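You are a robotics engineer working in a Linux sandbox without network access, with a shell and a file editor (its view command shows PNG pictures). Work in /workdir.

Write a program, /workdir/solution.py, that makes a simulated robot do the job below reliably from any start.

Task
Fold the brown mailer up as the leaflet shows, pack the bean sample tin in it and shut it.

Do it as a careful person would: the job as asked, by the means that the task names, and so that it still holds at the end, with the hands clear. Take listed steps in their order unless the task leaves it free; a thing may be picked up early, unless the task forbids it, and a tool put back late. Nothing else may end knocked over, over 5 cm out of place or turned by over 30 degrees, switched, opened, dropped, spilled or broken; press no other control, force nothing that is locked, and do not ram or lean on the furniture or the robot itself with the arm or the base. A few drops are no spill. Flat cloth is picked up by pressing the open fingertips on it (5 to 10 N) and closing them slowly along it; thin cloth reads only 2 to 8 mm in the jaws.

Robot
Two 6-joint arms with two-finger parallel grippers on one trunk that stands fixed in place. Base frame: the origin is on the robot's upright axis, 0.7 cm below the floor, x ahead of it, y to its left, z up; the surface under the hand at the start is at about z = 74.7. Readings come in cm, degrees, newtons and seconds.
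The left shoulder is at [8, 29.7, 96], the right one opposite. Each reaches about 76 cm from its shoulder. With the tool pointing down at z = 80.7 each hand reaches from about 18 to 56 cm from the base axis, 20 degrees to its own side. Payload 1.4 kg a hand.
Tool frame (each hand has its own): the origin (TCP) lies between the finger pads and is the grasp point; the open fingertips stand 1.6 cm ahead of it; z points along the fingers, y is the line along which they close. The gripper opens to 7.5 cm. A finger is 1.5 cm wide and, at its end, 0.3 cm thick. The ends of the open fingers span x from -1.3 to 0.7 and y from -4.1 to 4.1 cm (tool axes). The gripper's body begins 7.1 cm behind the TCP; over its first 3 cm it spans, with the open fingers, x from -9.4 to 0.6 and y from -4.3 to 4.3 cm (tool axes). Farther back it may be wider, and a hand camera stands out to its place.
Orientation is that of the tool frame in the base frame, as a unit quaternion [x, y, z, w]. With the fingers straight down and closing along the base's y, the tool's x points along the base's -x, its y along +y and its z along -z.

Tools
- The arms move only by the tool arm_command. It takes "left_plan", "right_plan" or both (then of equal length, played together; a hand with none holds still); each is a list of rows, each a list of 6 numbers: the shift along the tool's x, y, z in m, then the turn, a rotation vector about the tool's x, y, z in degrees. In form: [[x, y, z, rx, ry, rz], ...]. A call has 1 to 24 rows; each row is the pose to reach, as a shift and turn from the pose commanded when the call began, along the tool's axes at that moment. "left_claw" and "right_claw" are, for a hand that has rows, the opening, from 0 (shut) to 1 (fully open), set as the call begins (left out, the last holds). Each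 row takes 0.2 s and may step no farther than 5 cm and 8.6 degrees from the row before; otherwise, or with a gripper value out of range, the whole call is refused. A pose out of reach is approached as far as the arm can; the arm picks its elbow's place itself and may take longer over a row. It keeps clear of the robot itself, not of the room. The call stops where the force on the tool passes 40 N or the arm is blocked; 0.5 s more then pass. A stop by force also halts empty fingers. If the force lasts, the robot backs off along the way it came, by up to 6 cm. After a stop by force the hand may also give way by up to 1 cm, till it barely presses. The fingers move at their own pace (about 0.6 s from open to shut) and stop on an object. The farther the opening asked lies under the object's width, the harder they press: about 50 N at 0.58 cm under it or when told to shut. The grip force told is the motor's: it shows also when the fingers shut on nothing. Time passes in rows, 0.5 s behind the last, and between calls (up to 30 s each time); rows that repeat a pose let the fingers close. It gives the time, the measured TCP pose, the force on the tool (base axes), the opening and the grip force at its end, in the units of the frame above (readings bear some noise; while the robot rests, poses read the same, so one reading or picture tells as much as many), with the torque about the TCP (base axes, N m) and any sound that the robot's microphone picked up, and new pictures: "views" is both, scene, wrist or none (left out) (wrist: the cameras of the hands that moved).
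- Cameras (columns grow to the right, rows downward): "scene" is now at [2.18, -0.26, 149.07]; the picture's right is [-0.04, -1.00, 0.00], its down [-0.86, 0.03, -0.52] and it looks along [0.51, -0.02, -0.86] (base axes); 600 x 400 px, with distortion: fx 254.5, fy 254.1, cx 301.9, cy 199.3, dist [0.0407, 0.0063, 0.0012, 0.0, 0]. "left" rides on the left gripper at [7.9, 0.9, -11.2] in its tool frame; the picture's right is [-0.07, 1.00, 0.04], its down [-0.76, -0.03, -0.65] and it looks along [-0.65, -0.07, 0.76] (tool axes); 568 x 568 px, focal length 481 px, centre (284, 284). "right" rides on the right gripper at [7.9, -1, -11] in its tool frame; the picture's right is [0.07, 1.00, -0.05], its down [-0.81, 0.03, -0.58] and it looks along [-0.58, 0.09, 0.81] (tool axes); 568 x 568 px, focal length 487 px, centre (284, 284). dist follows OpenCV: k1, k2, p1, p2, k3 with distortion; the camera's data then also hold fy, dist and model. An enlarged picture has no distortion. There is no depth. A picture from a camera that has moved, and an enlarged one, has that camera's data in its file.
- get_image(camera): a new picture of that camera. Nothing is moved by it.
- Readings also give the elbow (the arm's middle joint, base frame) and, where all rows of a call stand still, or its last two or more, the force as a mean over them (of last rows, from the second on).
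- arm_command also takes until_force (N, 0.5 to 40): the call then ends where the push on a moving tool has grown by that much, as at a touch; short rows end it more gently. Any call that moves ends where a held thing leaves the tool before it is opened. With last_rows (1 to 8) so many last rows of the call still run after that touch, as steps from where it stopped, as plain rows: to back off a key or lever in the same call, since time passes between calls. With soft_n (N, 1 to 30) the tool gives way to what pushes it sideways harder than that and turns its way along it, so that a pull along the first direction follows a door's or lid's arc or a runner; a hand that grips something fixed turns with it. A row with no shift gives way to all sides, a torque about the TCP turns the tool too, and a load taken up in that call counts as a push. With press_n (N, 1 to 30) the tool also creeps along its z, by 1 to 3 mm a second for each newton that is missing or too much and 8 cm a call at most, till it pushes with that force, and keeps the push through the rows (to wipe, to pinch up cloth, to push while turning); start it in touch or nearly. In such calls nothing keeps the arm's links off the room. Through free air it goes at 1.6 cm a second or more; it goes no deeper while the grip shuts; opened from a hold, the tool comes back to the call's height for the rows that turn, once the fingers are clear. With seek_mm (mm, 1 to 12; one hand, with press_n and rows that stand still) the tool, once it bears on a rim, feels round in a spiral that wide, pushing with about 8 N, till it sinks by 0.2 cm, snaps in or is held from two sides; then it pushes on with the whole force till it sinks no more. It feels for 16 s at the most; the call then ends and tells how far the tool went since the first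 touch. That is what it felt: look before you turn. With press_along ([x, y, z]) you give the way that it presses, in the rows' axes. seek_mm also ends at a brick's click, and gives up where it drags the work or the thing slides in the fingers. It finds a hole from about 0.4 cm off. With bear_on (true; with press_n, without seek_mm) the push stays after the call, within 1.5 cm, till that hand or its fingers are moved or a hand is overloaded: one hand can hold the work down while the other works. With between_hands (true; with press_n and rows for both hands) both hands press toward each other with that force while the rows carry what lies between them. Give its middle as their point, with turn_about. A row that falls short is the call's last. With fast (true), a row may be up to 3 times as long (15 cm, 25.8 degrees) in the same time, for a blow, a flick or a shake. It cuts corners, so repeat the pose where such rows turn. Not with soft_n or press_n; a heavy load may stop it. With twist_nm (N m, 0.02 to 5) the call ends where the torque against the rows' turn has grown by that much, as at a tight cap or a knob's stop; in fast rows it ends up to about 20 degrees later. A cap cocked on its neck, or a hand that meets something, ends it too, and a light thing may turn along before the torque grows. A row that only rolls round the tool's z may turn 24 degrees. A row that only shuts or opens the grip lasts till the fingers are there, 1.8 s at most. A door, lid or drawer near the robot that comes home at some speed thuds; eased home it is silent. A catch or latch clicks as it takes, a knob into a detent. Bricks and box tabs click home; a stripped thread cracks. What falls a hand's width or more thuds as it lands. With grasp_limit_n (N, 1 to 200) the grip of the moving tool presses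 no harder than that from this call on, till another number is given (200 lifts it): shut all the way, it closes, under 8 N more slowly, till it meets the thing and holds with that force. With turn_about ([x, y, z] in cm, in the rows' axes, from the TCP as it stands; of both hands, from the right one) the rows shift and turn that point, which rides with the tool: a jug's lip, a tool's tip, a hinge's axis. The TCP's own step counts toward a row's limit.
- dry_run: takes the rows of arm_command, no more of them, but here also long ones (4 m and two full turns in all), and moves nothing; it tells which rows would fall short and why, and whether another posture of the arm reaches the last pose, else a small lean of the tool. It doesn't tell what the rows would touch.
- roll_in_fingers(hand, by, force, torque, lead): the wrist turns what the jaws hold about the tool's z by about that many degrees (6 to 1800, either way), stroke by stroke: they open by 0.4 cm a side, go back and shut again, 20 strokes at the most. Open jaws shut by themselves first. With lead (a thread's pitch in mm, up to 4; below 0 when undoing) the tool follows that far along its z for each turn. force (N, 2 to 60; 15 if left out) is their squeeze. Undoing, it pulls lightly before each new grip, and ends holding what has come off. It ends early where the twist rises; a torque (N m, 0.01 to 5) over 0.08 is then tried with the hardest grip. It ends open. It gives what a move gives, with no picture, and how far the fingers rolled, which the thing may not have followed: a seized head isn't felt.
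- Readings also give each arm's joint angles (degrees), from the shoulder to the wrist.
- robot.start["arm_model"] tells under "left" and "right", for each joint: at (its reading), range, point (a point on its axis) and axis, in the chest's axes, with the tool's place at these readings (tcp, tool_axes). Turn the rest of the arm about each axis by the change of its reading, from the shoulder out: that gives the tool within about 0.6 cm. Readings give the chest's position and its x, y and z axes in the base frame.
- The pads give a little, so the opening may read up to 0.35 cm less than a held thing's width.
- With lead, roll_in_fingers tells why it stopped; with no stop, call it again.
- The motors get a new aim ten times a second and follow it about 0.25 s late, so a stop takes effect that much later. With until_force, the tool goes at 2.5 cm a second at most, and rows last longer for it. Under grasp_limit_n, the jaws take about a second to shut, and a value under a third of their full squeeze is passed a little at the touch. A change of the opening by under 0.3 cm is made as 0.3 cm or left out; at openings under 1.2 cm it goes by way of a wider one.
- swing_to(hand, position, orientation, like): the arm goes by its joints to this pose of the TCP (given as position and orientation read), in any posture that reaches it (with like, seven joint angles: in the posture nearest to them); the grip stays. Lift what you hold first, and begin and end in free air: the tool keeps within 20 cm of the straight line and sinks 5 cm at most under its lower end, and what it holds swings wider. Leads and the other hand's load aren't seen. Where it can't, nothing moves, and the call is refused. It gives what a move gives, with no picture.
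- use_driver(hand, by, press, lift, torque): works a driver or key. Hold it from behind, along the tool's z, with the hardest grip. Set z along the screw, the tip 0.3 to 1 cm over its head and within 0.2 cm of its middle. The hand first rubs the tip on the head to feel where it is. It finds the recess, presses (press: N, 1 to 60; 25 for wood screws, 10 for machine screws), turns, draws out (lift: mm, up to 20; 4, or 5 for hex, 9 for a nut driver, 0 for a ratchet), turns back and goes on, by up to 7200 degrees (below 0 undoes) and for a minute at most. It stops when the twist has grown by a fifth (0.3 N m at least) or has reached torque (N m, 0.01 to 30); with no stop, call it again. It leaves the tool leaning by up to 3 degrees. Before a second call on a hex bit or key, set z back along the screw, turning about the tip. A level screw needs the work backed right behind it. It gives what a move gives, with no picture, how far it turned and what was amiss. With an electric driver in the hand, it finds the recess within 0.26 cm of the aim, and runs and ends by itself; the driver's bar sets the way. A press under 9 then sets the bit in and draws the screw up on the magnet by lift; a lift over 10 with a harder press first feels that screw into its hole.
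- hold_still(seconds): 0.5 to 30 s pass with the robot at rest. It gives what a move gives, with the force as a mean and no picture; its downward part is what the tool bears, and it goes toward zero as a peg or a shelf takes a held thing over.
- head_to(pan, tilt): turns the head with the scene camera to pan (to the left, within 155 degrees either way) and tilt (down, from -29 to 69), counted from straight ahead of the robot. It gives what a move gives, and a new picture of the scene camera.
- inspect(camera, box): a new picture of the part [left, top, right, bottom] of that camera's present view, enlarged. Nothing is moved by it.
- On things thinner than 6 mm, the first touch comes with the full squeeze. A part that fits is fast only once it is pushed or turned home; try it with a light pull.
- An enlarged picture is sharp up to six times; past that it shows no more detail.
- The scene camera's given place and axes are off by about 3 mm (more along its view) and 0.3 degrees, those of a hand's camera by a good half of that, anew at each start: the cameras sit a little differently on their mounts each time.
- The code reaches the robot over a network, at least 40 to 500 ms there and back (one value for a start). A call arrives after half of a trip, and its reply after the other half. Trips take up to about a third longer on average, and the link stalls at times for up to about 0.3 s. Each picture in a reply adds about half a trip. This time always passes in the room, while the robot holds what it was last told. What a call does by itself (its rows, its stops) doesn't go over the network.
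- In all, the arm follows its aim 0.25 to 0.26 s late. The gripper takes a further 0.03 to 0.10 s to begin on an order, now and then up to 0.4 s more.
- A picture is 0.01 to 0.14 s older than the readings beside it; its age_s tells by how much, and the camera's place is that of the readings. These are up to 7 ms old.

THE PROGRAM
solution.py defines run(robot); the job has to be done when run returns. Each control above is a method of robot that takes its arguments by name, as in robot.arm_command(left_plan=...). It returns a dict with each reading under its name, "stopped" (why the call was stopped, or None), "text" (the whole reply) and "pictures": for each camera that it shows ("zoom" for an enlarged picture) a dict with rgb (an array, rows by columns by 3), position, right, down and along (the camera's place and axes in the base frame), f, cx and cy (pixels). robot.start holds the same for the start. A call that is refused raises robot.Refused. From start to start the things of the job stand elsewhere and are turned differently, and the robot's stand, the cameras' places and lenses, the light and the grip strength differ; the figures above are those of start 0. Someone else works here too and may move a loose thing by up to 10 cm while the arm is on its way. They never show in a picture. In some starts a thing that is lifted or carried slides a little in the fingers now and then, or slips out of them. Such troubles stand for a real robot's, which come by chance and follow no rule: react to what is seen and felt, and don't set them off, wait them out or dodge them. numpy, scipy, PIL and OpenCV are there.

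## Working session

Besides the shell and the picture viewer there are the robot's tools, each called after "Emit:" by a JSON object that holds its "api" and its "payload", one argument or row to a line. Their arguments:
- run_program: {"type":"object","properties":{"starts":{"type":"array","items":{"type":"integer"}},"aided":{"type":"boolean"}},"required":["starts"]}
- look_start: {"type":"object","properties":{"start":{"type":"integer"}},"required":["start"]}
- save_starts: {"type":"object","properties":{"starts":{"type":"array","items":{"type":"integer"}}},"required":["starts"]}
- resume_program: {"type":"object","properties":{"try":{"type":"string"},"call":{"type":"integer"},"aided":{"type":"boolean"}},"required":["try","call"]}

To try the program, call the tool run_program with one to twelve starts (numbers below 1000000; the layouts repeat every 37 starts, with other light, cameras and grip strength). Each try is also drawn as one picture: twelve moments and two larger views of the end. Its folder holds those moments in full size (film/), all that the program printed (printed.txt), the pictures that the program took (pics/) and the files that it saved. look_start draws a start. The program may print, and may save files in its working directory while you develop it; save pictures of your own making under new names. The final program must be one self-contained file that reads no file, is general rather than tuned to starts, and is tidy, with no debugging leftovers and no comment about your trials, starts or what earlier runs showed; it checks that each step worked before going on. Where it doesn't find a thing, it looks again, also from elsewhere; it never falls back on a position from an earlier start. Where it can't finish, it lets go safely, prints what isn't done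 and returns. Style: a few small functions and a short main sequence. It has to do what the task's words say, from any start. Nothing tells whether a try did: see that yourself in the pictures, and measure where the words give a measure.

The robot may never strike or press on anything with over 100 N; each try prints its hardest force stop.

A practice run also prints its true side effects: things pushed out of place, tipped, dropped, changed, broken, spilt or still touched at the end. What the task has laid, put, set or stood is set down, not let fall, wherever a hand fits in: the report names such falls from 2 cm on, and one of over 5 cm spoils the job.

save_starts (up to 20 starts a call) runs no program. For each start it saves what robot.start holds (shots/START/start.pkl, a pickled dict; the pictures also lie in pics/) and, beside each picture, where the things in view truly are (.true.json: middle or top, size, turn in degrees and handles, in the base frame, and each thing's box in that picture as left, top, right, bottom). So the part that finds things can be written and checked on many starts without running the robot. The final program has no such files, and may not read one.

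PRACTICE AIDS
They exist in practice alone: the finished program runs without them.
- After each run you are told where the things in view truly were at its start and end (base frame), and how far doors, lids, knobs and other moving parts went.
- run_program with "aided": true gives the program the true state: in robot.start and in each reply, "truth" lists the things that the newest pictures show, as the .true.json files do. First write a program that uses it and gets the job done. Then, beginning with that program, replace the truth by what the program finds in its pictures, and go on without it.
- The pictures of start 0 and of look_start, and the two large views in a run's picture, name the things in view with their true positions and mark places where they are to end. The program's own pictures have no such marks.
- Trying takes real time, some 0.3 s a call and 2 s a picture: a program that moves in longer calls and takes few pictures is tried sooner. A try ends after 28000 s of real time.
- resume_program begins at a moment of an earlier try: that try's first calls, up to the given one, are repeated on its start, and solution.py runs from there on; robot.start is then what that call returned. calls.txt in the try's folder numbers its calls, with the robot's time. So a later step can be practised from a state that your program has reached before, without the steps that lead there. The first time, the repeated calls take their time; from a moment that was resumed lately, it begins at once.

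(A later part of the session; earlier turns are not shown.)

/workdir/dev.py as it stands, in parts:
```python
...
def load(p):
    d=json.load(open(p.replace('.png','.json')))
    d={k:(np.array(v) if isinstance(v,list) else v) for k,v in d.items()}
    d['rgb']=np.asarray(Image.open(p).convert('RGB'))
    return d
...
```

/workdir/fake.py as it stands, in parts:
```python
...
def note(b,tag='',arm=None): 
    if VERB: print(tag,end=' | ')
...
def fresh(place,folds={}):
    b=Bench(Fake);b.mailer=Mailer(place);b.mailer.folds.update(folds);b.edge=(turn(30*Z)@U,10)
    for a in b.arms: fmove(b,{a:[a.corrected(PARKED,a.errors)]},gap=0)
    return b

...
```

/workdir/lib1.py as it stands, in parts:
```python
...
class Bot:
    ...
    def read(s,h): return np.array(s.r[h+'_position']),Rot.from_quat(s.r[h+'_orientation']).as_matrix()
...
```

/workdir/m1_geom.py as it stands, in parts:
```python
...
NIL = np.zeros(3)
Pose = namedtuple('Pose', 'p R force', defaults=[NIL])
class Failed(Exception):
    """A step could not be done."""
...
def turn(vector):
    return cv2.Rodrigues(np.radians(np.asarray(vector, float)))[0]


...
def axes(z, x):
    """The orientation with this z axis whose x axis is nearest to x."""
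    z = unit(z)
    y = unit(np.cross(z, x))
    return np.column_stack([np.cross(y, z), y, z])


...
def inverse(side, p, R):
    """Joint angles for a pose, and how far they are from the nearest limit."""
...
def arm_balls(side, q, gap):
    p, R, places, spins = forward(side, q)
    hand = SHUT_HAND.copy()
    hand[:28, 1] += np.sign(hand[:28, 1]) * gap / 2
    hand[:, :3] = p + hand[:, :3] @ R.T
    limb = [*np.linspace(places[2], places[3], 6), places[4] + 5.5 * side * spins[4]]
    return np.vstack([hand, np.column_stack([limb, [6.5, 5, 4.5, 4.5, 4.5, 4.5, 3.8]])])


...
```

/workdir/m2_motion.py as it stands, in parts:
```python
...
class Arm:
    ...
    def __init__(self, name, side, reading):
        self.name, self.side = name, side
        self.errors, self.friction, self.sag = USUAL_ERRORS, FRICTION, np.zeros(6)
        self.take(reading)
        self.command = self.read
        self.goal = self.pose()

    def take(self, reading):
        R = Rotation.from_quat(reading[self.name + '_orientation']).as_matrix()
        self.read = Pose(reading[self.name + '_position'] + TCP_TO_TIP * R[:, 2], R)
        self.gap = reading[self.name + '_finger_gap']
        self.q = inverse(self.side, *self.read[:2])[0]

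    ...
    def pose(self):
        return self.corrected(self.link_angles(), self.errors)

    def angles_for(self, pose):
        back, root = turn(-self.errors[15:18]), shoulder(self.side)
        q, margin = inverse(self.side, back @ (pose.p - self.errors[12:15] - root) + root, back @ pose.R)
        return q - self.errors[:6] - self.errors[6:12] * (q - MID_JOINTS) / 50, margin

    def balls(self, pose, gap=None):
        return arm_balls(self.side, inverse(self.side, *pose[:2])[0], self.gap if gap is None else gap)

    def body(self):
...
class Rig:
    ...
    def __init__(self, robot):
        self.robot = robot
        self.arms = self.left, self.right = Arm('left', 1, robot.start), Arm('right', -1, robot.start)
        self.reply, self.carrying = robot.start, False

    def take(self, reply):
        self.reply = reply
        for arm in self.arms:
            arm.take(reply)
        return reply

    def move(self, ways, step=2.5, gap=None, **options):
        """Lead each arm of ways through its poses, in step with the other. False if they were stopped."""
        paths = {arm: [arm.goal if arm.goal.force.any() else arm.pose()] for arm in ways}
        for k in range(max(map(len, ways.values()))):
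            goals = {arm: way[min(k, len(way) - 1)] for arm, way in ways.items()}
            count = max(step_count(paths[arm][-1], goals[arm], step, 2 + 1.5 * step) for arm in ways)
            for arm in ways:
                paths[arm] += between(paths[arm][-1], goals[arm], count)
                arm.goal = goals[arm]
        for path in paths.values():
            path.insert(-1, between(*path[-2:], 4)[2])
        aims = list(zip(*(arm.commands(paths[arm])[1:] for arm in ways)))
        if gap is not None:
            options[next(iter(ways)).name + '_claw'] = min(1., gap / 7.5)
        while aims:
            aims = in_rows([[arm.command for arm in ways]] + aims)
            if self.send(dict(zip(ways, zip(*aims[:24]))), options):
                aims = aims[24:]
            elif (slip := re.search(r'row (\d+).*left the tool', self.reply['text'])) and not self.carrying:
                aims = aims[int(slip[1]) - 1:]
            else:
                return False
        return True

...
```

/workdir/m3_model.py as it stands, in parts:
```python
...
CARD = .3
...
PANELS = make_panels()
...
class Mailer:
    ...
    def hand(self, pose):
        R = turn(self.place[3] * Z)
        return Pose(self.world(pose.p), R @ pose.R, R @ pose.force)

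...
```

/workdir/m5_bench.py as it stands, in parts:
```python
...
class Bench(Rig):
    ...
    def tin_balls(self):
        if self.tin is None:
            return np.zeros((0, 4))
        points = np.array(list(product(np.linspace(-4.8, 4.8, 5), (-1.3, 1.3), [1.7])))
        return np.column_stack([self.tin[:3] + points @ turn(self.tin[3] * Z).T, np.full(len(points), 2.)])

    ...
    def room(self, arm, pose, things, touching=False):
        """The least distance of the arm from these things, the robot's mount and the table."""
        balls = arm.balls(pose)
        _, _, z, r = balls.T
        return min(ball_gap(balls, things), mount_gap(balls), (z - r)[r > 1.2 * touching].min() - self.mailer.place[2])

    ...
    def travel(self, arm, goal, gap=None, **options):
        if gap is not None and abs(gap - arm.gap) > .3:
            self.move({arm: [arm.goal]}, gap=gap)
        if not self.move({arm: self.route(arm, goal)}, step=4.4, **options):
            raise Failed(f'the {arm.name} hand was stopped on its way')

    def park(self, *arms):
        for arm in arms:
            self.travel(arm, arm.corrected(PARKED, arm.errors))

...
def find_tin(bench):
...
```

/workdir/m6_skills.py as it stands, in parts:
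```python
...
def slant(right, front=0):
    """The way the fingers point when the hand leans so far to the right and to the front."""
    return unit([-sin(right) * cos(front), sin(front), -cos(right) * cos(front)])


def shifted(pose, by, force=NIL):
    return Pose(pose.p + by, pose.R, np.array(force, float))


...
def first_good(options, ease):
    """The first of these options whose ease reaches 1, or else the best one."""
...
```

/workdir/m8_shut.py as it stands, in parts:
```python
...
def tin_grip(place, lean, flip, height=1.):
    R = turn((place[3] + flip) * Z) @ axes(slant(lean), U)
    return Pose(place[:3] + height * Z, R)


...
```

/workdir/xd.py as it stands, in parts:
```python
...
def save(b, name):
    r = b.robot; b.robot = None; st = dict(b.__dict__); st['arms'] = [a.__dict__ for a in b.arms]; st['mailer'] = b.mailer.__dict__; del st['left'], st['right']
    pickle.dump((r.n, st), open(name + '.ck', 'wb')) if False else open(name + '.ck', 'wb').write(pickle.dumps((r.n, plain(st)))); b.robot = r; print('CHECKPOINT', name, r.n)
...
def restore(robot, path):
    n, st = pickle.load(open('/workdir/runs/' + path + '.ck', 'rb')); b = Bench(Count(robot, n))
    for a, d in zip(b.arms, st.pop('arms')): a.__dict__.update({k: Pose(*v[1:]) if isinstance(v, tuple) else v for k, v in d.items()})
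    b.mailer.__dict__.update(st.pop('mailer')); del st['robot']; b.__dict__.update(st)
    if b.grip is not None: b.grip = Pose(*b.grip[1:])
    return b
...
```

```bash
cd /workdir && cat m7_steps.py m8_shut.py xd.py x5.py mk
```

```text
# ---------------------------------------------------------------- the leaflet's steps

def settled(angle):
    """Where a crease comes to rest after it was folded so far."""
    return .58 * (angle - 14)


def wedge(bench, arm, way):
    """Slide the leaning fingers under a lifted flap as far as its root, and lift what it hangs on."""
    reach(bench, arm, shifted(way[0], 2 * Z - 9.5 * U))
    stroke(bench, arm, [shifted(way[0], -8.5 * U, -Z), shifted(way[0], -5 * U, 3 * U - Z), shifted(way[0], NIL, 4 * U - Z)], .7)
    note(bench, 'under', arm)
    stroke(bench, arm, [shifted(pose, NIL, pose.force + (1 + .4 * pose.force[2]) * U) for pose in way])
    note(bench, 'lifted', arm)


def raise_front(bench):
    left, right = bench.arms
    ear = Edge('left front ear', (-16.65, -9.3), axes(slant(0, 5), -V), 7, 1.5)
    lift = [pushing(bench.mailer, 'front', a, (-9, -11.3, -min(.5, a / 20)), turn(-.55 * a * U) @ axes(slant(-54, 3), -V),
                    7 * min(1, a / 14)) for a in range(0, 46, 5)]

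    def lever(angle):
        lean = slant(np.interp(angle, [60, 100], [-20, -30]), np.interp(angle, [30, 80], [16, 0]))
        return Edge('front', (-5, -12.9), axes(lean, -U), np.interp(angle, [50, 90], [6, 3]), 5.5)

    def way():
        return [levering(bench.mailer.bent('front', a), lever(a)) for a in np.linspace(bench.mailer.folds['front'], 92, 16)]
    hold(bench, right, product((4, 6), (2, 0)), lift + way(), bench.mailer.swept("front", 95), 24)
    pry(bench, left, ear, 35)
    wedge(bench, left, lift)
    stroke(bench, left, [shifted(lift[3], NIL), shifted(lift[3], -9 * U)])
    bench.mailer.folds['front'] = settled(45)
    note(bench, 'out')
    get_under(bench, left, lever(0))
    over = way()
    stroke(bench, left, over)
    note(bench, '92', left)
    stroke(bench, left, [shifted(pose, NIL) for pose in over[:4:-2]] + [shifted(over[4], 3 * Z - V)])
    bench.mailer.folds['front'] = settled(92)
    let_go(bench, right)
    note(bench, 'released')


def lid_way(mailer, angles, radius):
    return [pushing(mailer, 'back', a, [-8, HALF_DEPTH + radius, np.interp(a, [0, 10, 120, 160], [0, -.6, -.6, -.1])],
                    axes(slant(np.interp(a, [90, 160], [-55, -35]), np.interp(a, [30, 90, 160], [24, 18, 5])), -V),
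                    33 / radius * np.clip((a - mailer.folds['back']) / 15, 0, 1), np.interp(a, [70, 100, 150], [0, 14 / radius, 0])) for a in angles]


def lift_lid(bench):
    left, right = bench.arms
    edge = Edge('left wing', (-15.05, 20), axes(slant(0, 28), -V), 10, 3.3)
    hold(bench, right, [(6, 17), (12, 19)], [prying(bench.mailer, edge, a) for a in range(0, 60, 10)],
         bench.mailer.swept('left wing', 45), 20)
    bench.mailer.folds['left wing'] = settled(min(90, pry(bench, left, edge, 30)))
    let_go(bench, right)
    note(bench, 'released')
    way = lid_way(bench.mailer, range(0, 96, 5), 11)
    hold(bench, right, product((2, 4), (0, 1, -1)), way, bench.mailer.swept('back', 98), 21)
    wedge(bench, left, way)
    stroke(bench, left, [shifted(pose, NIL) for pose in way[:6:-1]] + [shifted(way[7], -10 * U)], 2)
    bench.mailer.folds['back'] = settled(95)
    let_go(bench, right)
    note(bench, 'released')


def raise_back(bench):
    left, right = bench.arms
    way = lid_way(bench.mailer, np.linspace(bench.mailer.folds['back'] - 12, 135, 20), 14)
    hold(bench, right, [(16, 0), (18, 0), (20, 0)], way, bench.mailer.swept('back', 175), 26)
    reach(bench, left, shifted(way[0], -3 * U))
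    stroke(bench, left, way, 1.5)
    note(bench, '135', left)
    stroke(bench, left, [shifted(pose, NIL) for pose in way[:3:-1]] + [shifted(way[4], -10 * U)], 2)
    bench.mailer.folds['back'] = settled(135)
    note(bench, 'released')
    sweep(bench, left, plan_sweep(bench, left, 'back', (-8, 12, 0), 154, 8), 88)
    let_go(bench, right)


def ear_way(bench, arm, wall):
    return plan_sweep(bench, arm, f'{arm.name} {wall} ear', (-14.8 * arm.side, 8.6 if wall == 'back' else -10.3, 0), 163, 2)


def fold_back_ear(bench, arm):
    s, other = -arm.side, bench.other(arm)
    bench.park(other)
    way = ear_way(bench, arm, 'back')
    hold(bench, other, product((-4 * s, -7 * s), (0, -2, -4)), way.way, np.zeros((0, 4)), 18)
    sweep(bench, arm, way, 88)
    let_go(bench, other)


def fold_front_ear(bench, arm):
    sweep(bench, arm, ear_way(bench, arm, 'front'), 88)


def front_grip(arm, angle):
    R = turn((90 - angle) * U)
    return Pose(R @ [-6 * arm.side, 0, 3] - HALF_DEPTH * V, R @ axes(slant(-30 * arm.side), -arm.side * U), -16 * Z)


def pinch_front(bench, arm):
    """Hold the front wall upright, and the mailer down by it."""
    s, other, rest = -arm.side, bench.other(arm), bench.mailer.folds['front']
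    grip = tip((6 * s, -HALF_DEPTH, 2.8), slant(30 * s), s * U)
    start = shifted(grip, min(0, 1.1 - WALL * cos(rest)) * V)
    way = [shifted(start, -4 * grip.R[:, 2]), start, shifted(grip, NIL, 5 * V)]
    if bench.grip is None:
        hold(bench, other, product((-5 * s, -7 * s), (0, 2)), way, bench.mailer.swept('front', 90), 20)
    reach(bench, arm, way[0], 4)
    stroke(bench, arm, way[1:])
    stroke(bench, arm, [grip] * 6, gap=0, grasp_limit_n=200)
    bench.mailer.folds['front'] = 90
    let_go(bench, other)
    stroke(bench, arm, [shifted(grip, NIL, -16 * Z)])
    bench.grip = shifted(grip, NIL, -16 * Z)
    note(bench, 'pinched', arm)


def nudge_back(bench):
    sweep(bench, bench.right, plan_sweep(bench, bench.right, 'back', (7.5, 28, 0), 93, .3, 'tuck'), 89)


def flatten_wing(bench):
    sweep(bench, bench.left, plan_sweep(bench, bench.left, 'left wing', (-13.7, 18.3, CARD), -42, 3.5, give={'lid': 2}), -3)


def raise_side(bench, arm):
    s, mailer = -arm.side, bench.mailer
    outer, _, inner = family(arm.name + ' outer')

    def edge(lean, push, bend):
        return Edge(inner, (23.85 * s, -1.5), axes(slant(lean * s, 25), -V), push, bend)
    flap = mailer.folds[inner] = settled(pry(bench, arm, edge(4, 9.5, 3), 52) - 8)
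    if pinching(bench):
        bench.grip = front_grip(bench.other(arm), 78)
    get_under(bench, arm, edge(38, 0, 0))
    way = [levering(mailer.bent(outer, wall).bent(inner, flap + min(wall, 20)),
                    edge(38, max(0, 3.5 - wall / 15), 1.6 + wall / 70))
           for wall in range(0, 91, 6)]
    stroke(bench, arm, way)
    note(bench, 'top', arm)
    stroke(bench, arm, [shifted(pose, NIL) for pose in way[:5:-2]] + [shifted(way[6], 4 * s * U + Z)], 1.5)
    mailer.folds[outer] = 47
    note(bench, 'raised')


def straddling(mailer, arm, folds, lean, gap, force):
    """The pose with the inner finger on the inner wall, near its crease, and the other finger outside."""
    s, names = -arm.side, family(arm.name + ' outer')
    state = Mailer(mailer.place, {**mailer.folds, **dict(zip(names, folds))})
    finger = state.folded(names[2], np.array([18.9 * s, -.5, -.1]))
    return tip(finger + gap / 2 * (s * cos(lean) * U - sin(lean) * Z), slant(lean * s, 27), -V,
               force * state.ways(names[2])[1])


def roll_side(bench, arm):
    s = -arm.side
    rest, _, flap = (bench.mailer.folds[name] for name in family(arm.name + ' outer'))
    way = [straddling(bench.mailer, arm, (wall, 4, flap), 50, 4.8, np.interp(wall, [rest, 90], [0, 2.5])) for wall in np.linspace(rest - 10, 90, 8)]
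    reach(bench, arm, shifted(way[0], 3 * s * U), 4.8)
    stroke(bench, arm, way)
    if pinching(bench):
        bench.grip = front_grip(bench.other(arm), 91)
    for top, lean, dip, force in ((25, 48, 50, 13.5), (55, 42, 62, 13.5), (80, 30, 85, 11)):
        pose = straddling(bench.mailer, arm, (90, top, 50), lean, 4.8, 0)
        stroke(bench, arm, [shifted(pose, NIL, -force * (s * cos(dip) * U + sin(dip) * Z))], .3)
        note(bench, str(top), arm)
    pose = tip((10.2 * s, -.5, 1.4), slant(0, 20), -V, -2 * s * U - 5 * Z)
    stroke(bench, arm, [pose], .4, gap=2.6, grasp_limit_n=200)
    note(bench, 'down %.2f' % arm.gap, arm)
    for _ in range(3):
        stroke(bench, arm, [shifted(pose, .3 * s * U, -s * U)] * 4, gap=0)
        note(bench, 'shut %.2f' % arm.gap, arm)
        shut = arm.gap < 1.1
        stroke(bench, arm, [pose], gap=2.6)
        if shut:
            break
    withdraw(bench, arm, -7 * pose.R[:, 2])
    bench.mailer.folds.update(dict.fromkeys(family(arm.name + ' outer'), 90))
    note(bench, 'off')


def seat_side(bench, arm):
    pose = tip((-10.3 * arm.side, 0, WALL + CARD), slant(0, 10), -arm.side * U)
    reach(bench, arm, shifted(pose, 2.5 * Z))
    stroke(bench, arm, [pose, shifted(pose, NIL, -22 * Z)])
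    note(bench, 'seat', arm)
    withdraw(bench, arm, 3 * Z)
    note(bench, 'off')


# ---------------------------------------------------------------- the tin

def tin_grip(place, lean, flip, height=1.):
    R = turn((place[3] + flip) * Z) @ axes(slant(lean), U)
    return Pose(place[:3] + height * Z, R)


def move_tin(bench, arms, goals, over):
    """Pick the tin up and set it down at one of these places, lifted so high on the way."""
    things = np.vstack([bench.fence, bench.mailer.balls()])

    def poses(option):
        _, goal, lean, flip = option
        return [shifted(tin_grip(place, lean, flip), up * Z) for place, up in ((bench.tin, 0), (bench.tin, over), (goal, over), (goal, 0))]

    def ease(option):
        arm = option[0]
        return min(min(arm.angles_for(pose)[1] / 15, bench.room(arm, pose, things, True) / 2.5) for pose in poses(option))
    option = first_good(((arm, goal, lean, flip) for lean, arm, goal, flip in
                         product((0, 15, -15, 30, -30, 45), arms, goals, (0, 180))), ease)
    arm, (take, lifted, above, put) = option[0], poses(option)
    print('  tin', option[1:], ease(option))
    bench.travel(arm, shifted(take, 6 * Z), 7.5)
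    bench.move({arm: [take]}, 1.)
    bench.move({arm: [take]}, gap=0, grasp_limit_n=35)
    print('  gap', arm.gap)
    bench.move({arm: [take, take, lifted, above, shifted(put, .5 * Z)]}, 2.)
    note(bench, 'over', arm)
    bench.move({arm: [shifted(put, NIL, -4 * Z)]}, .3)
    print('  gap', arm.gap)
    bench.move({arm: [put] * 2}, gap=6.6)
    bench.move({arm: [shifted(put, -8 * put.R[:, 2])]}, 1.5)
    bench.tin = option[1]


def pack_tin(bench):
    goals = [bench.mailer.place + [0, 0, CARD, yaw] for yaw in (0, 180)]
    move_tin(bench, bench.arms[::-1], goals, WALL + 2.5)


# ---------------------------------------------------------------- shutting

def fold_wing(bench, arm):
    s, other = -arm.side, bench.other(arm)
    bench.park(other)
    plan = plan_sweep(bench, arm, arm.name + ' wing', (13.9 * s, 18.6, 0), 166, 3.5, give={'lid': 3.5})
    hold(bench, other, [(u * s, -.5, CARD + TIN[2]) for u in (-2, -4)], plan.way, bench.mailer.swept(plan.name, 166), 20)
    sweep(bench, arm, plan, 88)
    let_go(bench, other)


def lower_lid(bench, arm):
    s, other = -arm.side, bench.other(arm)
    grip = tip((-10.6 * s, -1, WALL + CARD), slant(-35 * s, 15), -V, -20 * Z)
    reach(bench, other, shifted(grip, 2.5 * Z))
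    stroke(bench, other, [shifted(grip, NIL), grip])
    bench.grip = grip
    note(bench, 'ridge', other)
    sweep(bench, arm, plan_sweep(bench, arm, 'lid', (6 * s, 24.5, 0), 86, 2.4), 42)


def tuck_in(bench, arm):
    mailer, rest = bench.mailer, bench.mailer.folds['lid']
    path = [(rest - 8, 0, 0, 0), (rest, 0, 0, 0), (60, 3, 1, 0), (75, 6, 1.5, 0), (88, 10, 4, 0), (87, 30, 8, 0), (84, 50, 8, -2), (78, 72, 7.5, -2),
            (69, 90, 7.5, -1), (60, 103, 7.5, 0), (59, 109, 7.5, 1.5), (64, 108, 7, 3), (71, 102, 6, 3.5)]
    states = [mailer.bent('lid', lid).bent('tuck', tuck) for lid, tuck, _, _ in path]
    way = plan_fold(bench, arm, 'tuck', (3 * arm.side, 29.3, 0), states, [push for _, _, push, _ in path])
    way = [shifted(pose, NIL, pose.force + row[3] * state.ways('tuck')[0]) for pose, state, row in zip(way, states, path)]
    reach(bench, arm, shifted(way[0], -3 * way[0].R[:, 2]))
    for a, b in ((0, 5), (5, 7), (7, 9), (9, 11), (11, 12), (12, 13)):
        stroke(bench, arm, way[a:b], .6)
        note(bench, str(path[b - 1][:2]), arm)
    withdraw(bench, arm, -2.5 * V + Z)
    note(bench, 'off')


def press_lid(bench, arm):
    way = [pushing(bench.mailer, 'lid', a, (0, 24.6, 0), axes(slant(-20 * arm.side, 10), -V), f)
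           for a, f in ((58, 0), (70, 0), (80, 8), (91, 12), (92, 16))]
    reach(bench, arm, way[0])
    stroke(bench, arm, way)
    note(bench, 'pressed', arm)
    withdraw(bench, arm, 4 * Z)
    note(bench, 'off')

# ---- dev helpers
import pickle, time, os
np.set_printoptions(precision=1, suppress=True, linewidth=200)
_take = Rig.take
def take(self, reply):
    for l in reply['text'].split('\n'):
        if not l.startswith(('t:', 'left_', 'right_', 'chest', 'head', 'stops so')) and 'joints allow' not in l and 'pics/' not in l: print('  >>', l[:130])
    return _take(self, reply)
Rig.take = take
class Count:
    def __init__(s, robot, n=0): s.r, s.n, s.start, s.Refused = robot, n, robot.start, robot.Refused
    def __getattr__(s, k):
        def f(**kw):
            r = getattr(s.r, k)(**kw); s.n += 1; return r
        return f
def short(n): return n.replace('brown mailer', '').replace(' wall', '').replace('lid wing', 'wing').replace(' flap', '').strip()
def true_place(truth):
    T = {short(t['name']): t for t in truth}; m = T.get('')
    if m is None: return None
    A = [(0, 0)]; B = [m['centre'][:2]]
    for n in ('front', 'back', 'left outer', 'right outer'):
        if n in T: A += [PANELS[n].hinge[:2]]; B += [T[n]['pivot'][:2]]
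    A = np.array(A) @ [1, 1j]; B = np.array(B) @ [1, 1j]
    a = np.angle(((B - B.mean()) * np.conj(A - A.mean())).sum() + 10 * np.exp(1j * np.radians(m['yaw']))); o = B.mean() - A.mean() * np.exp(1j * a)
    return np.array([o.real, o.imag, m['centre'][2], np.degrees(a), m['tilt']])
SHOTS = []
USE_TRUTH = True
def note(b, tag='', arm=None):
    pic = b.look_close(b.mailer.world(4 * V + 5 * Z), 240); T = b.seen.get('truth')
    if T is None: return
    p = true_place(T); o = ''
    if not hasattr(b, 'bias'): b.bias = b.mailer.place - p[:4]; b.tf = dict(b.mailer.folds)
    if arm: o += '%s tip %s err %s m%d ' % (arm.name[0], b.mailer.local(arm.pose().p), b.mailer.local(arm.pose().p) - b.mailer.local(arm.goal.p), arm.angles_for(arm.goal)[1])
    if p is not None:
        d = p[:4] + b.bias - b.mailer.place
        if norm(d[:3]) > .2 or abs(d[3]) > .8 or p[4]: o += 'MOVED %s tilt %d ' % (d, p[4])
        if USE_TRUTH:
            g = None if b.grip is None else b.mailer.hand(b.grip)
            b.mailer.place += d * [1, 1, 0, 1]
            if g is not None: b.grip = b.grip._replace(p=b.mailer.local(g.p))
    for t in T:
        n = short(t['name'])
        if 'now' in t:
            if abs(t['now'] - b.tf[n]) > 1.5: o += '%s=%.0f ' % (n.replace('left ', 'L').replace('right ', 'R'), t['now'])
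            b.tf[n] = t['now']
            if USE_TRUTH: b.mailer.folds[n] = t['now']
    print(b.robot.n, tag, o)
    SHOTS.append((tag, pic, None if p is None else p[:4] + b.bias, dict(b.tf), np.vstack([a.balls(a.pose()) for a in b.arms])))
def save(b, name):
    r = b.robot; b.robot = None; st = dict(b.__dict__); st['arms'] = [a.__dict__ for a in b.arms]; st['mailer'] = b.mailer.__dict__; del st['left'], st['right']
    pickle.dump((r.n, st), open(name + '.ck', 'wb')) if False else open(name + '.ck', 'wb').write(pickle.dumps((r.n, plain(st)))); b.robot = r; print('CHECKPOINT', name, r.n)
def plain(x):
    if isinstance(x, Pose): return ('POSE', *x)
    if isinstance(x, dict): return {k: plain(v) for k, v in x.items()}
    if isinstance(x, list): return [plain(v) for v in x]
    return x
def restore(robot, path):
    n, st = pickle.load(open('/workdir/runs/' + path + '.ck', 'rb')); b = Bench(Count(robot, n))
    for a, d in zip(b.arms, st.pop('arms')): a.__dict__.update({k: Pose(*v[1:]) if isinstance(v, tuple) else v for k, v in d.items()})
    b.mailer.__dict__.update(st.pop('mailer')); del st['robot']; b.__dict__.update(st)
    if b.grip is not None: b.grip = Pose(*b.grip[1:])
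    return b
def run(robot):
    try: main(robot)
    except Exception as e:
        import traceback; print('EXC', repr(e), [(f.name, f.lineno) for f in traceback.extract_tb(e.__traceback__)][1:])
    pickle.dump(SHOTS, open('shots.pkl', 'wb')); pickle.dump(LOG, open('log.pkl', 'wb'))
_send = Rig.send
def send(self, commands, options):
    n = max(map(len, commands.values())); P = [commands.get(a, [a.command] * n) for a in self.arms]
    g = [ball_gap(self.left.balls(l), self.right.balls(r)) for l, r in zip(*P)]; k = int(np.argmin(g))
    if g[k] < 1:
        A, B = self.left.balls(P[0][k]), self.right.balls(P[1][k]); G = cdist(A[:, :3], B[:, :3]) - A[:, 3:] - B[:, 3]
        print('  ARMS %.1f' % g[k], *np.unravel_index(G.argmin(), G.shape))
    for a in commands:
        q, m = min((inverse(a.side, *c[:2]) for c in commands[a]), key=lambda t: t[1])
        if m < 1: print('  LIMIT', a.name, q)
    ok = _send(self, commands, options)
    for a in commands: LOG.append((a.side, ok, a.q, inverse(a.side, *commands[a][-1][:2])[0], commands[a][-1].force, self.reply[a.name + '_ft_force'], self.reply[a.name + '_torque'], a.pose().p - a.goal.p))
    return ok
LOG = []
Rig.send = send
def main(robot):
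    b=restore(robot,'060_start3/box');L,R=b.arms;find_tin(b);print(b.tin);pack_tin(b);save(b,'tin')
    fold_wing(b,R);fold_wing(b,L);save(b,'wings');b.park(R);lower_lid(b,R);save(b,'lid');tuck_in(b,R);press_lid(b,R);let_go(b,L);note(b);b.park(L,R);note(b)
#!/bin/sh
cd /workdir; cat m[1-9]_*.py xd.py "$@" > solution.py
```

```bash
cd /workdir && ls runs | tail -5; ls runs/061_start3 runs/061_start3/film; cat runs/061_start3/printed.txt | cut -c1-220 | head -30; sed -n '350,380p' runs/061_start3/calls.txt | cut -c1-200
```

```text
057_start3
058_start3
059_start3
060_start3
061_start3
runs/061_start3:
calls.txt
film
film.png
log.pkl
pics
printed.txt
shots.pkl
solution.py
tin.ck

runs/061_start3/film:
00_774s.png
01_774s.png
02_816s.png
03_816s.png
04_859s.png
05_859s.png
06_898s.png
07_898s.png
08_948s.png
09_948s.png
10_961s.png
11_961s.png
[ 56.9 -26.3  75.  159. ]
  tin (array([ 41.5,   2.8,  75.3, -93.5]), 15, 0) -0.24185652121778273
  gap 5.47
  >> stopped in row 8 (right hand): the held thing left the tool; the commanded pose is now the measured one
367 over r tip [-0.2 -0.3  1.9] err [-0.2 -0.3  0.1] m36 MOVED [ -9.   12.2   0.  -17.2] tilt 0 back=91 lid=2 
  gap 0.03
CHECKPOINT tin 370
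  plan right wing [0.7 0.5 0.4 0.3 0.2 0.1 0.2 2.3 2.5 1.3 0.3 0.3 0.6 2.6] [(60, -15, -100), (60, 0, -100), (15, 45, 100)]
  hold [-2.  -0.5] [ 0.6  0.4 -0.6] [-0.1 -0.8 -0.6] -20.0 0.1
  >> the left forearm leant on something, up to 13 N
  >> the left forearm leant on something, up to 16 N
  >> stopped in row 5 (right hand): the force on the tool passed its limit at 40 N (the readings are from after the stop); the commande
EXC Failed('the right hand was stopped') [('main', 1347), ('fold_wing', 1225), ('sweep', 951), ('stroke', 774)]
350 883.7 s arm_command
351 884.0 s inspect
352 886.9 s arm_command
353 887.1 s inspect
354 893.0 s arm_command
355 896.5 s arm_command
356 896.7 s inspect
357 898.2 s head_to
358 898.6 s inspect
359 900.0 s arm_command
360 905.7 s arm_command
361 906.6 s arm_command
362 909.0 s arm_command
363 910.4 s arm_command
364 913.9 s arm_command
365 919.5 s arm_command
366 921.0 s arm_command
367 921.3 s inspect
368 923.0 s arm_command
369 924.6 s arm_command
370 926.9 s arm_command
371 928.5 s arm_command
372 937.4 s arm_command
373 938.6 s arm_command
374 941.4 s arm_command
375 942.6 s arm_command
376 947.8 s arm_command
377 953.6 s arm_command
378 959.1 s arm_command
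379 961.0 s arm_command
```

View /workdir/runs/061_start3/film.png

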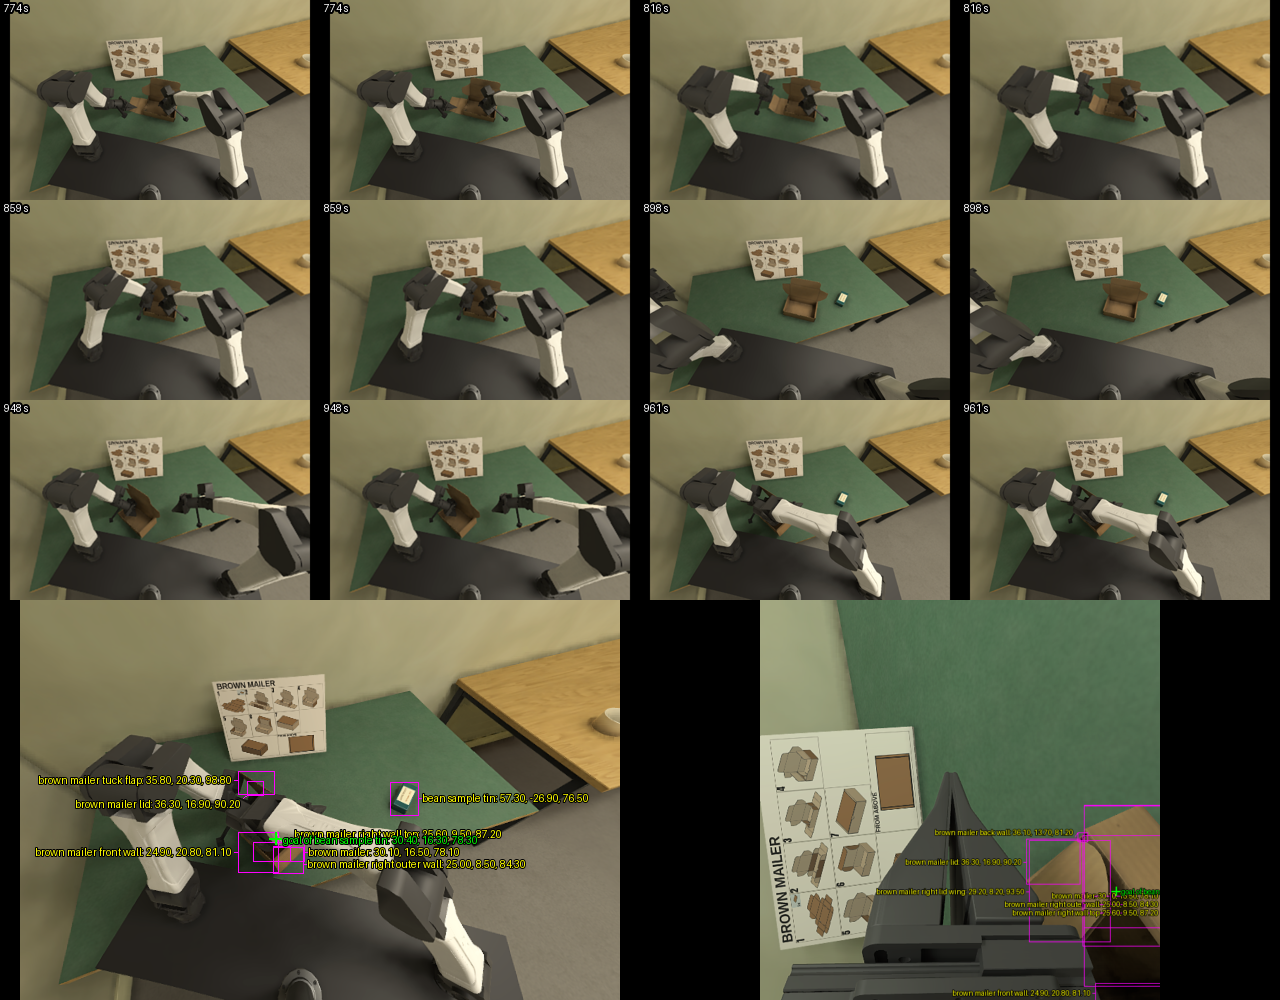

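```bash
cd /workdir && cat fake.py t1.py dl.py sh.py | cut -c1-240
```

```text
# offline kinematic check: python3 fake.py  (exec it, then call trial(fn, place, folds))
exec(open('/workdir/dl.py').read())
np.set_printoptions(precision=1)
TAG=[]
def note(b,tag='',arm=None): 
    if VERB: print(tag,end=' | ')
VERB=False
def fmove(self,ways,step=2.5,gap=None,**o):
    n=max(map(len,ways.values()));w=[]
    for a in ways:
        if gap is not None:a.gap=gap
    P={a:[ways[a][min(k,len(ways[a])-1)] for k in range(n)] if a in ways else [a.goal]*n for a in self.arms}
    C={a:a.commands(P[a]) if a in ways else [a.command]*n for a in self.arms}
    g=min(min(ball_gap(self.left.balls(l),self.right.balls(r)) for l,r in zip(X[self.left],X[self.right])) for X in (P,C))
    if g<1.5:w.append('ARMS %.1f'%g)
    for a in ways:
        k,(q,m)=min(enumerate(inverse(a.side,*c[:2]) for c in C[a]),key=lambda t:t[1][1])
        if m<5:w.append('LIMIT %s %d/%d m%.0f %s'%(a.name,k,n,m,q.round()))
        x,_,z,r=np.vstack([a.balls(c) for c in C[a]]).T;mo=(np.hypot(np.maximum(x-15.5,0),np.maximum(z-89.3,0))-r).min()
        if mo<1.5:w.append('MOUNT %.1f'%mo)
        B=np.vstack([a.balls(c) for c in P[a]]);idx=np.nonzero(B[:,3]>1)[0];B=B[idx];t=(B[:,2]-B[:,3]).min()-self.mailer.place[2]
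        if t<.8:w.append('TABLE %.1f'%t)
        for nm in PANELS:
            M=self.mailer.balls([nm])
            if len(M) and nm not in IGNORE:
                G=(cdist(B[:,:3],M[:,:3])-B[:,3:]-.15).min(1)
                if G.min()<.6:w.append('%s:%s %.1f (%d/%d ball %d)'%(a.name[0],nm,G.min(),idx[G.argmin()]//50,n,idx[G.argmin()]%50))
    if w:
        import traceback
        print('   !',[(f.name,f.lineno) for f in traceback.extract_stack() if f.filename.startswith(('m7','m8','m9'))][-1:],*w)
    for a in ways:
        a.goal=P[a][-1];a.command=C[a][-1];a.q=a.angles_for(a.goal)[0];a.read=Pose(*forward(a.side,a.q)[:2])
    return True
Rig.move=fmove;IGNORE=set()
Arm.link_angles=lambda s:s.q
def fresh(place,folds={}):
    b=Bench(Fake);b.mailer=Mailer(place);b.mailer.folds.update(folds);b.edge=(turn(30*Z)@U,10)
    for a in b.arms: fmove(b,{a:[a.corrected(PARKED,a.errors)]},gap=0)
    return b

def pry(bench,arm,edge,top):
    out=PANELS[edge.panel].out;reach(bench,arm,shifted(prying(bench.mailer,edge,0),1.8*out+3*Z))
    stroke(bench,arm,[prying(bench.mailer,edge,a,3) for a in range(0,top+8,5)]);withdraw(bench,arm,3*out);bench.mailer.folds[edge.panel]=settled(top+2);return top+2
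exec(open('/workdir/fake.py').read())
for place in ((41.5,3,74.5,-90),(41.5,14,74.5,-90)):
    print(place);b=fresh(place,{'back':43,'front':45,'left wing':35,'lid':5});t=time.time();L,R=b.arms
    try:
        raise_back(b)
    except Failed as e: print(e)
    print(time.time()-t)
import glob,time,pickle,os,sys
os.chdir('/workdir')
for f in sorted(glob.glob('m[1-9]_*.py')): exec(compile(open(f).read(),f,'exec'))
np.set_printoptions(precision=2,suppress=True,linewidth=200)
START=pickle.load(open('shots/0/start.pkl','rb'))
class Fake: start=START
import pickle,sys,glob,numpy as np
from PIL import Image,ImageDraw
S=pickle.load(open(glob.glob('/workdir/runs/%s*/shots.pkl'%sys.argv[1])[0],'rb'))
if len(sys.argv)<3: print([(k,s[0]) for k,s in enumerate(S)]);sys.exit()
I=[]
for k in sys.argv[2:]:
    i=Image.fromarray(S[int(k)][1]['rgb']).resize((600,400));ImageDraw.Draw(i).text((3,3),k+' '+S[int(k)][0],fill=(255,255,0));I.append(i)
c=min(len(I),2 if len(I)<5 else 3);M=Image.new('RGB',(600*c,400*((len(I)+c-1)//c)))
for k,i in enumerate(I):M.paste(i,(k%c*600,k//c*400))
M.save('/tmp/a.png')
```

```bash
cd /workdir && cat > t1.py <<'E'
exec(open('/workdir/fake.py').read())
BOX={n:90 for n in PANELS if n.split()[-1] in ('front','back','ear','outer','top','inner')}
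b=fresh((41.5,2.8,75,-93.5),BOX);L,R=b.arms;b.tin=np.array([56.9,-26.3,75,159])
things=b.mailer.balls()
for lean in (0,15,-15):
  for flip in (0,180):
    for nm,pl in (('tin',b.tin),('box',b.mailer.place+[0,0,.3,0])):
      for up in (0,8.75):
        p=shifted(tin_grip(pl,lean,flip),up*Z);B=R.balls(p,6.6);G=(cdist(B[:,:3],things[:,:3])-B[:,3:]-.3).min(1)
        print(lean,flip,nm,up,'m%.0f'%R.angles_for(p)[1],'room %.1f'%b.room(R,p,things,True),G.argmin(),'%.1f'%G.min())
E
python3 t1.py
```

```text
0 0 tin 0 m-9 room 6.3 40 8.1
0 0 tin 8.75 m-17 room 9.2 40 9.2
0 0 box 0 m8 room -1.0 26 -1.8
0 0 box 8.75 m-5 room 0.7 26 -1.7
0 180 tin 0 m-35 room 6.5 25 6.8
0 180 tin 8.75 m-35 room 6.8 25 5.7
0 180 box 0 m-14 room -1.5 47 -1.5
0 180 box 8.75 m-14 room 0.1 47 0.1
15 0 tin 0 m22 room 6.5 40 7.0
15 0 tin 8.75 m12 room 7.5 40 7.5
15 0 box 0 m33 room -1.2 26 -1.8
15 0 box 8.75 m23 room 1.5 26 -1.8
15 180 tin 0 m-38 room 6.5 25 7.7
15 180 tin 8.75 m-38 room 8.4 25 6.7
15 180 box 0 m-20 room -1.1 47 -1.1
15 180 box 8.75 m-20 room -0.0 47 -0.0
-15 0 tin 0 m-38 room 3.7 40 9.5
-15 0 tin 8.75 m-44 room 10.9 9 9.7
-15 0 box 0 m-16 room 0.0 11 -1.6
-15 0 box 8.75 m-23 room 2.1 26 0.9
-15 180 tin 0 m-33 room 4.2 32 6.5
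-15 180 tin 8.75 m-33 room 5.3 25 4.6
-15 180 box 0 m-11 room -1.7 47 -1.7
-15 180 box 8.75 m-11 room -0.7 47 -0.7
```

```bash
cd /workdir && python3 - <<'E'
import re
s=open('m1_geom.py').read()
s=s.replace("hand[:28, 1] += np.sign(hand[:28, 1]) * gap / 2","hand[:26, 1] += np.sign(hand[:26, 1]) * gap / 2")
open('m1_geom.py','w').write(s)
s=open('m2_motion.py').read()
s=s.replace("""FRICTION, np.zeros(6)
        self.take""","""FRICTION, np.zeros(6)
        self.load = np.zeros((0, 4))
        self.take""")
s=s.replace("""        return arm_balls(self.side, inverse(self.side, *pose[:2])[0], self.gap if gap is None else gap)
""","""        load = np.column_stack([pose.p + self.load[:, :3] @ pose.R.T, self.load[:, 3]])
        return np.vstack([arm_balls(self.side, inverse(self.side, *pose[:2])[0], self.gap if gap is None else gap), load])
""")
s=s.replace("self.reply, self.carrying = robot.start, False","self.reply = robot.start")
s=s.replace("and not self.carrying:","and not any(len(arm.load) for arm in ways):")
open('m2_motion.py','w').write(s)
s=open('m8_shut.py').read()
a=s.index('def tin_grip');b=s.index('# ---------------------------------------------------------------- shutting')
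s=s[:a]+'''def tin_grip(place, lean, flip, up=0):
    return Pose(place[:3] + (.6 + up) * Z, turn((place[3] + flip) * Z) @ axes(slant(lean), U))


def plan_carry(bench):
    """The arm and its poses to take the tin, lift it, bring it over the box and set it down, and their ease."""
    things = np.vstack([bench.fence, bench.mailer.balls()])

    def carry(lean, skew, arm, flip, ends):
        goal = bench.mailer.place + [0, 0, CARD, skew + ends]
        return arm, [tin_grip(place, lean, flip, up) for place, up in ((bench.tin, 0), (bench.tin, 9), (goal, 9), (goal, 0))]

    def ease(option):
        arm, poses = option
        return min(min(arm.angles_for(pose)[1] / 10, bench.room(arm, pose, things, True) / 1.2) for pose in poses)
    best = first_good((carry(*option) for option in product((10, 0, 18, -10, 25, -18, -25), (0, 10, -10, 20, -20),
                                                            bench.arms[::-1], (0, 180), (0, 180))), ease)
    return *best, ease(best)


def pack_tin(bench):
    arm, (take, lifted, above, put), ease = plan_carry(bench)
    print('  tin', take.R[:, 2], put.R[:, 0], ease)
    bench.travel(arm, shifted(take, 6 * Z), 7.5)
    bench.move({arm: [take]}, 1.)
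    bench.move({arm: [take] * 8}, gap=0, grasp_limit_n=45)
    print('  gap', arm.gap, bench.reply[arm.name + '_finger_force'])
    note(bench, 'gripped', arm)
    balls, bench.tin = bench.tin_balls(), None
    arm.load = np.column_stack([(balls[:, :3] - take.p) @ take.R, balls[:, 3]])
    if not bench.move({arm: [lifted]}, 1.):
        raise Failed('the tin slipped')
    bench.travel(arm, above)
    note(bench, 'over %.2f' % arm.gap, arm)
    bench.move({arm: [shifted(put, .7 * Z)]}, 1.)
    bench.move({arm: [shifted(put, NIL, -4 * Z)]}, .3)
    arm.load = arm.load[:0]
    bench.move({arm: [put] * 4}, gap=6.6)
    bench.move({arm: [above]}, 1.5)
    note(bench, 'packed', arm)


'''+s[b:]
open('m8_shut.py','w').write(s)
E
cat > t1.py <<'E'
exec(open('/workdir/fake.py').read())
BOX={n:90 for n in PANELS if n.split()[-1] in ('front','back','ear','outer','top','inner')}
b=fresh((41.5,2.8,75,-93.5),BOX);L,R=b.arms;b.tin=np.array([56.9,-26.3,75,159]);b.edge=(turn(30*Z)@U,17)
t=time.time();pack_tin(b);print(time.time()-t)
E
python3 t1.py
cat > x5.py <<'E'
def main(robot):
    b=restore(robot,'060_start3/box');L,R=b.arms;find_tin(b);print(b.tin);pack_tin(b);b.park(R);note(b);save(b,'tin')
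E
./mk x5.py
```

```text
  tin [ 0.4 -0.2 -0.9] [-0.4 -0.8 -0.4] 0.024758666116426603
  gap 0 0.2
   ! [('pack_tin', 39)] TABLE 0.7 r:tuck 0.4 (0/1 ball 47)
   ! [('pack_tin', 40)] TABLE 0.0 r:tuck 0.4 (0/1 ball 47) r:right outer 0.2 (0/1 ball 40) r:right top 0.2 (0/1 ball 40) r:right inner 0.5 (0/1 ball 40)
   ! [('pack_tin', 42)] r:front 0.3 (0/4 ball 9) r:lid -0.8 (0/4 ball 25) r:tuck 0.4 (0/4 ball 47) r:right outer 0.2 (0/4 ball 40) r:right top 0.2 (0/4 ball 40) r:right inner 0.5 (0/4 ball 40)
   ! [('pack_tin', 43)] r:lid -0.7 (0/1 ball 25) r:tuck -0.8 (0/1 ball 25)
1.1673221588134766
```

```bash
cd /workdir && python3 - <<'E'
s=open('m8_shut.py').read()
a=s.index('def tin_grip');b=s.index('    bench.travel(arm, shifted(take')
s=s[:a]+'''def tin_grip(bench):
    """How far the right arm is from its limits when it takes the tin, its lean, and its pose."""
    def option(lean, flip):
        pose = Pose(bench.tin[:3] + Z, turn((bench.tin[3] + flip) * Z) @ axes(slant(lean), U))
        return min(bench.right.angles_for(shifted(pose, up * Z))[1] for up in (0, 9)), lean, pose
    return first_good((option(*pair) for pair in product((12, 17, 22), (0, 180))), lambda found: found[0] / 10)


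def pack_tin(bench):
    arm, (margin, lean, take) = bench.right, tin_grip(bench)
    put = bench.mailer.hand(Pose(np.array([-1, 0, 1.6]), turn(7 * U) @ axes(slant(lean), U)))
    lifted, above = shifted(take, 9 * Z), shifted(put, 8 * Z - turn(bench.mailer.place[3] * Z) @ V)
    print('  tin', margin, lean)
'''+s[b:]
s=s.replace('gap=6.6','gap=6.3')
open('m8_shut.py','w').write(s)
E
python3 t1.py; ./mk x5.py
```

```text
  tin 16.104086725509532 17
  gap 0 0.2
   ! [('pack_tin', 30)] TABLE 0.1
   ! [('pack_tin', 32)] r:front 0.5 (0/4 ball 9)
1.030541181564331
```

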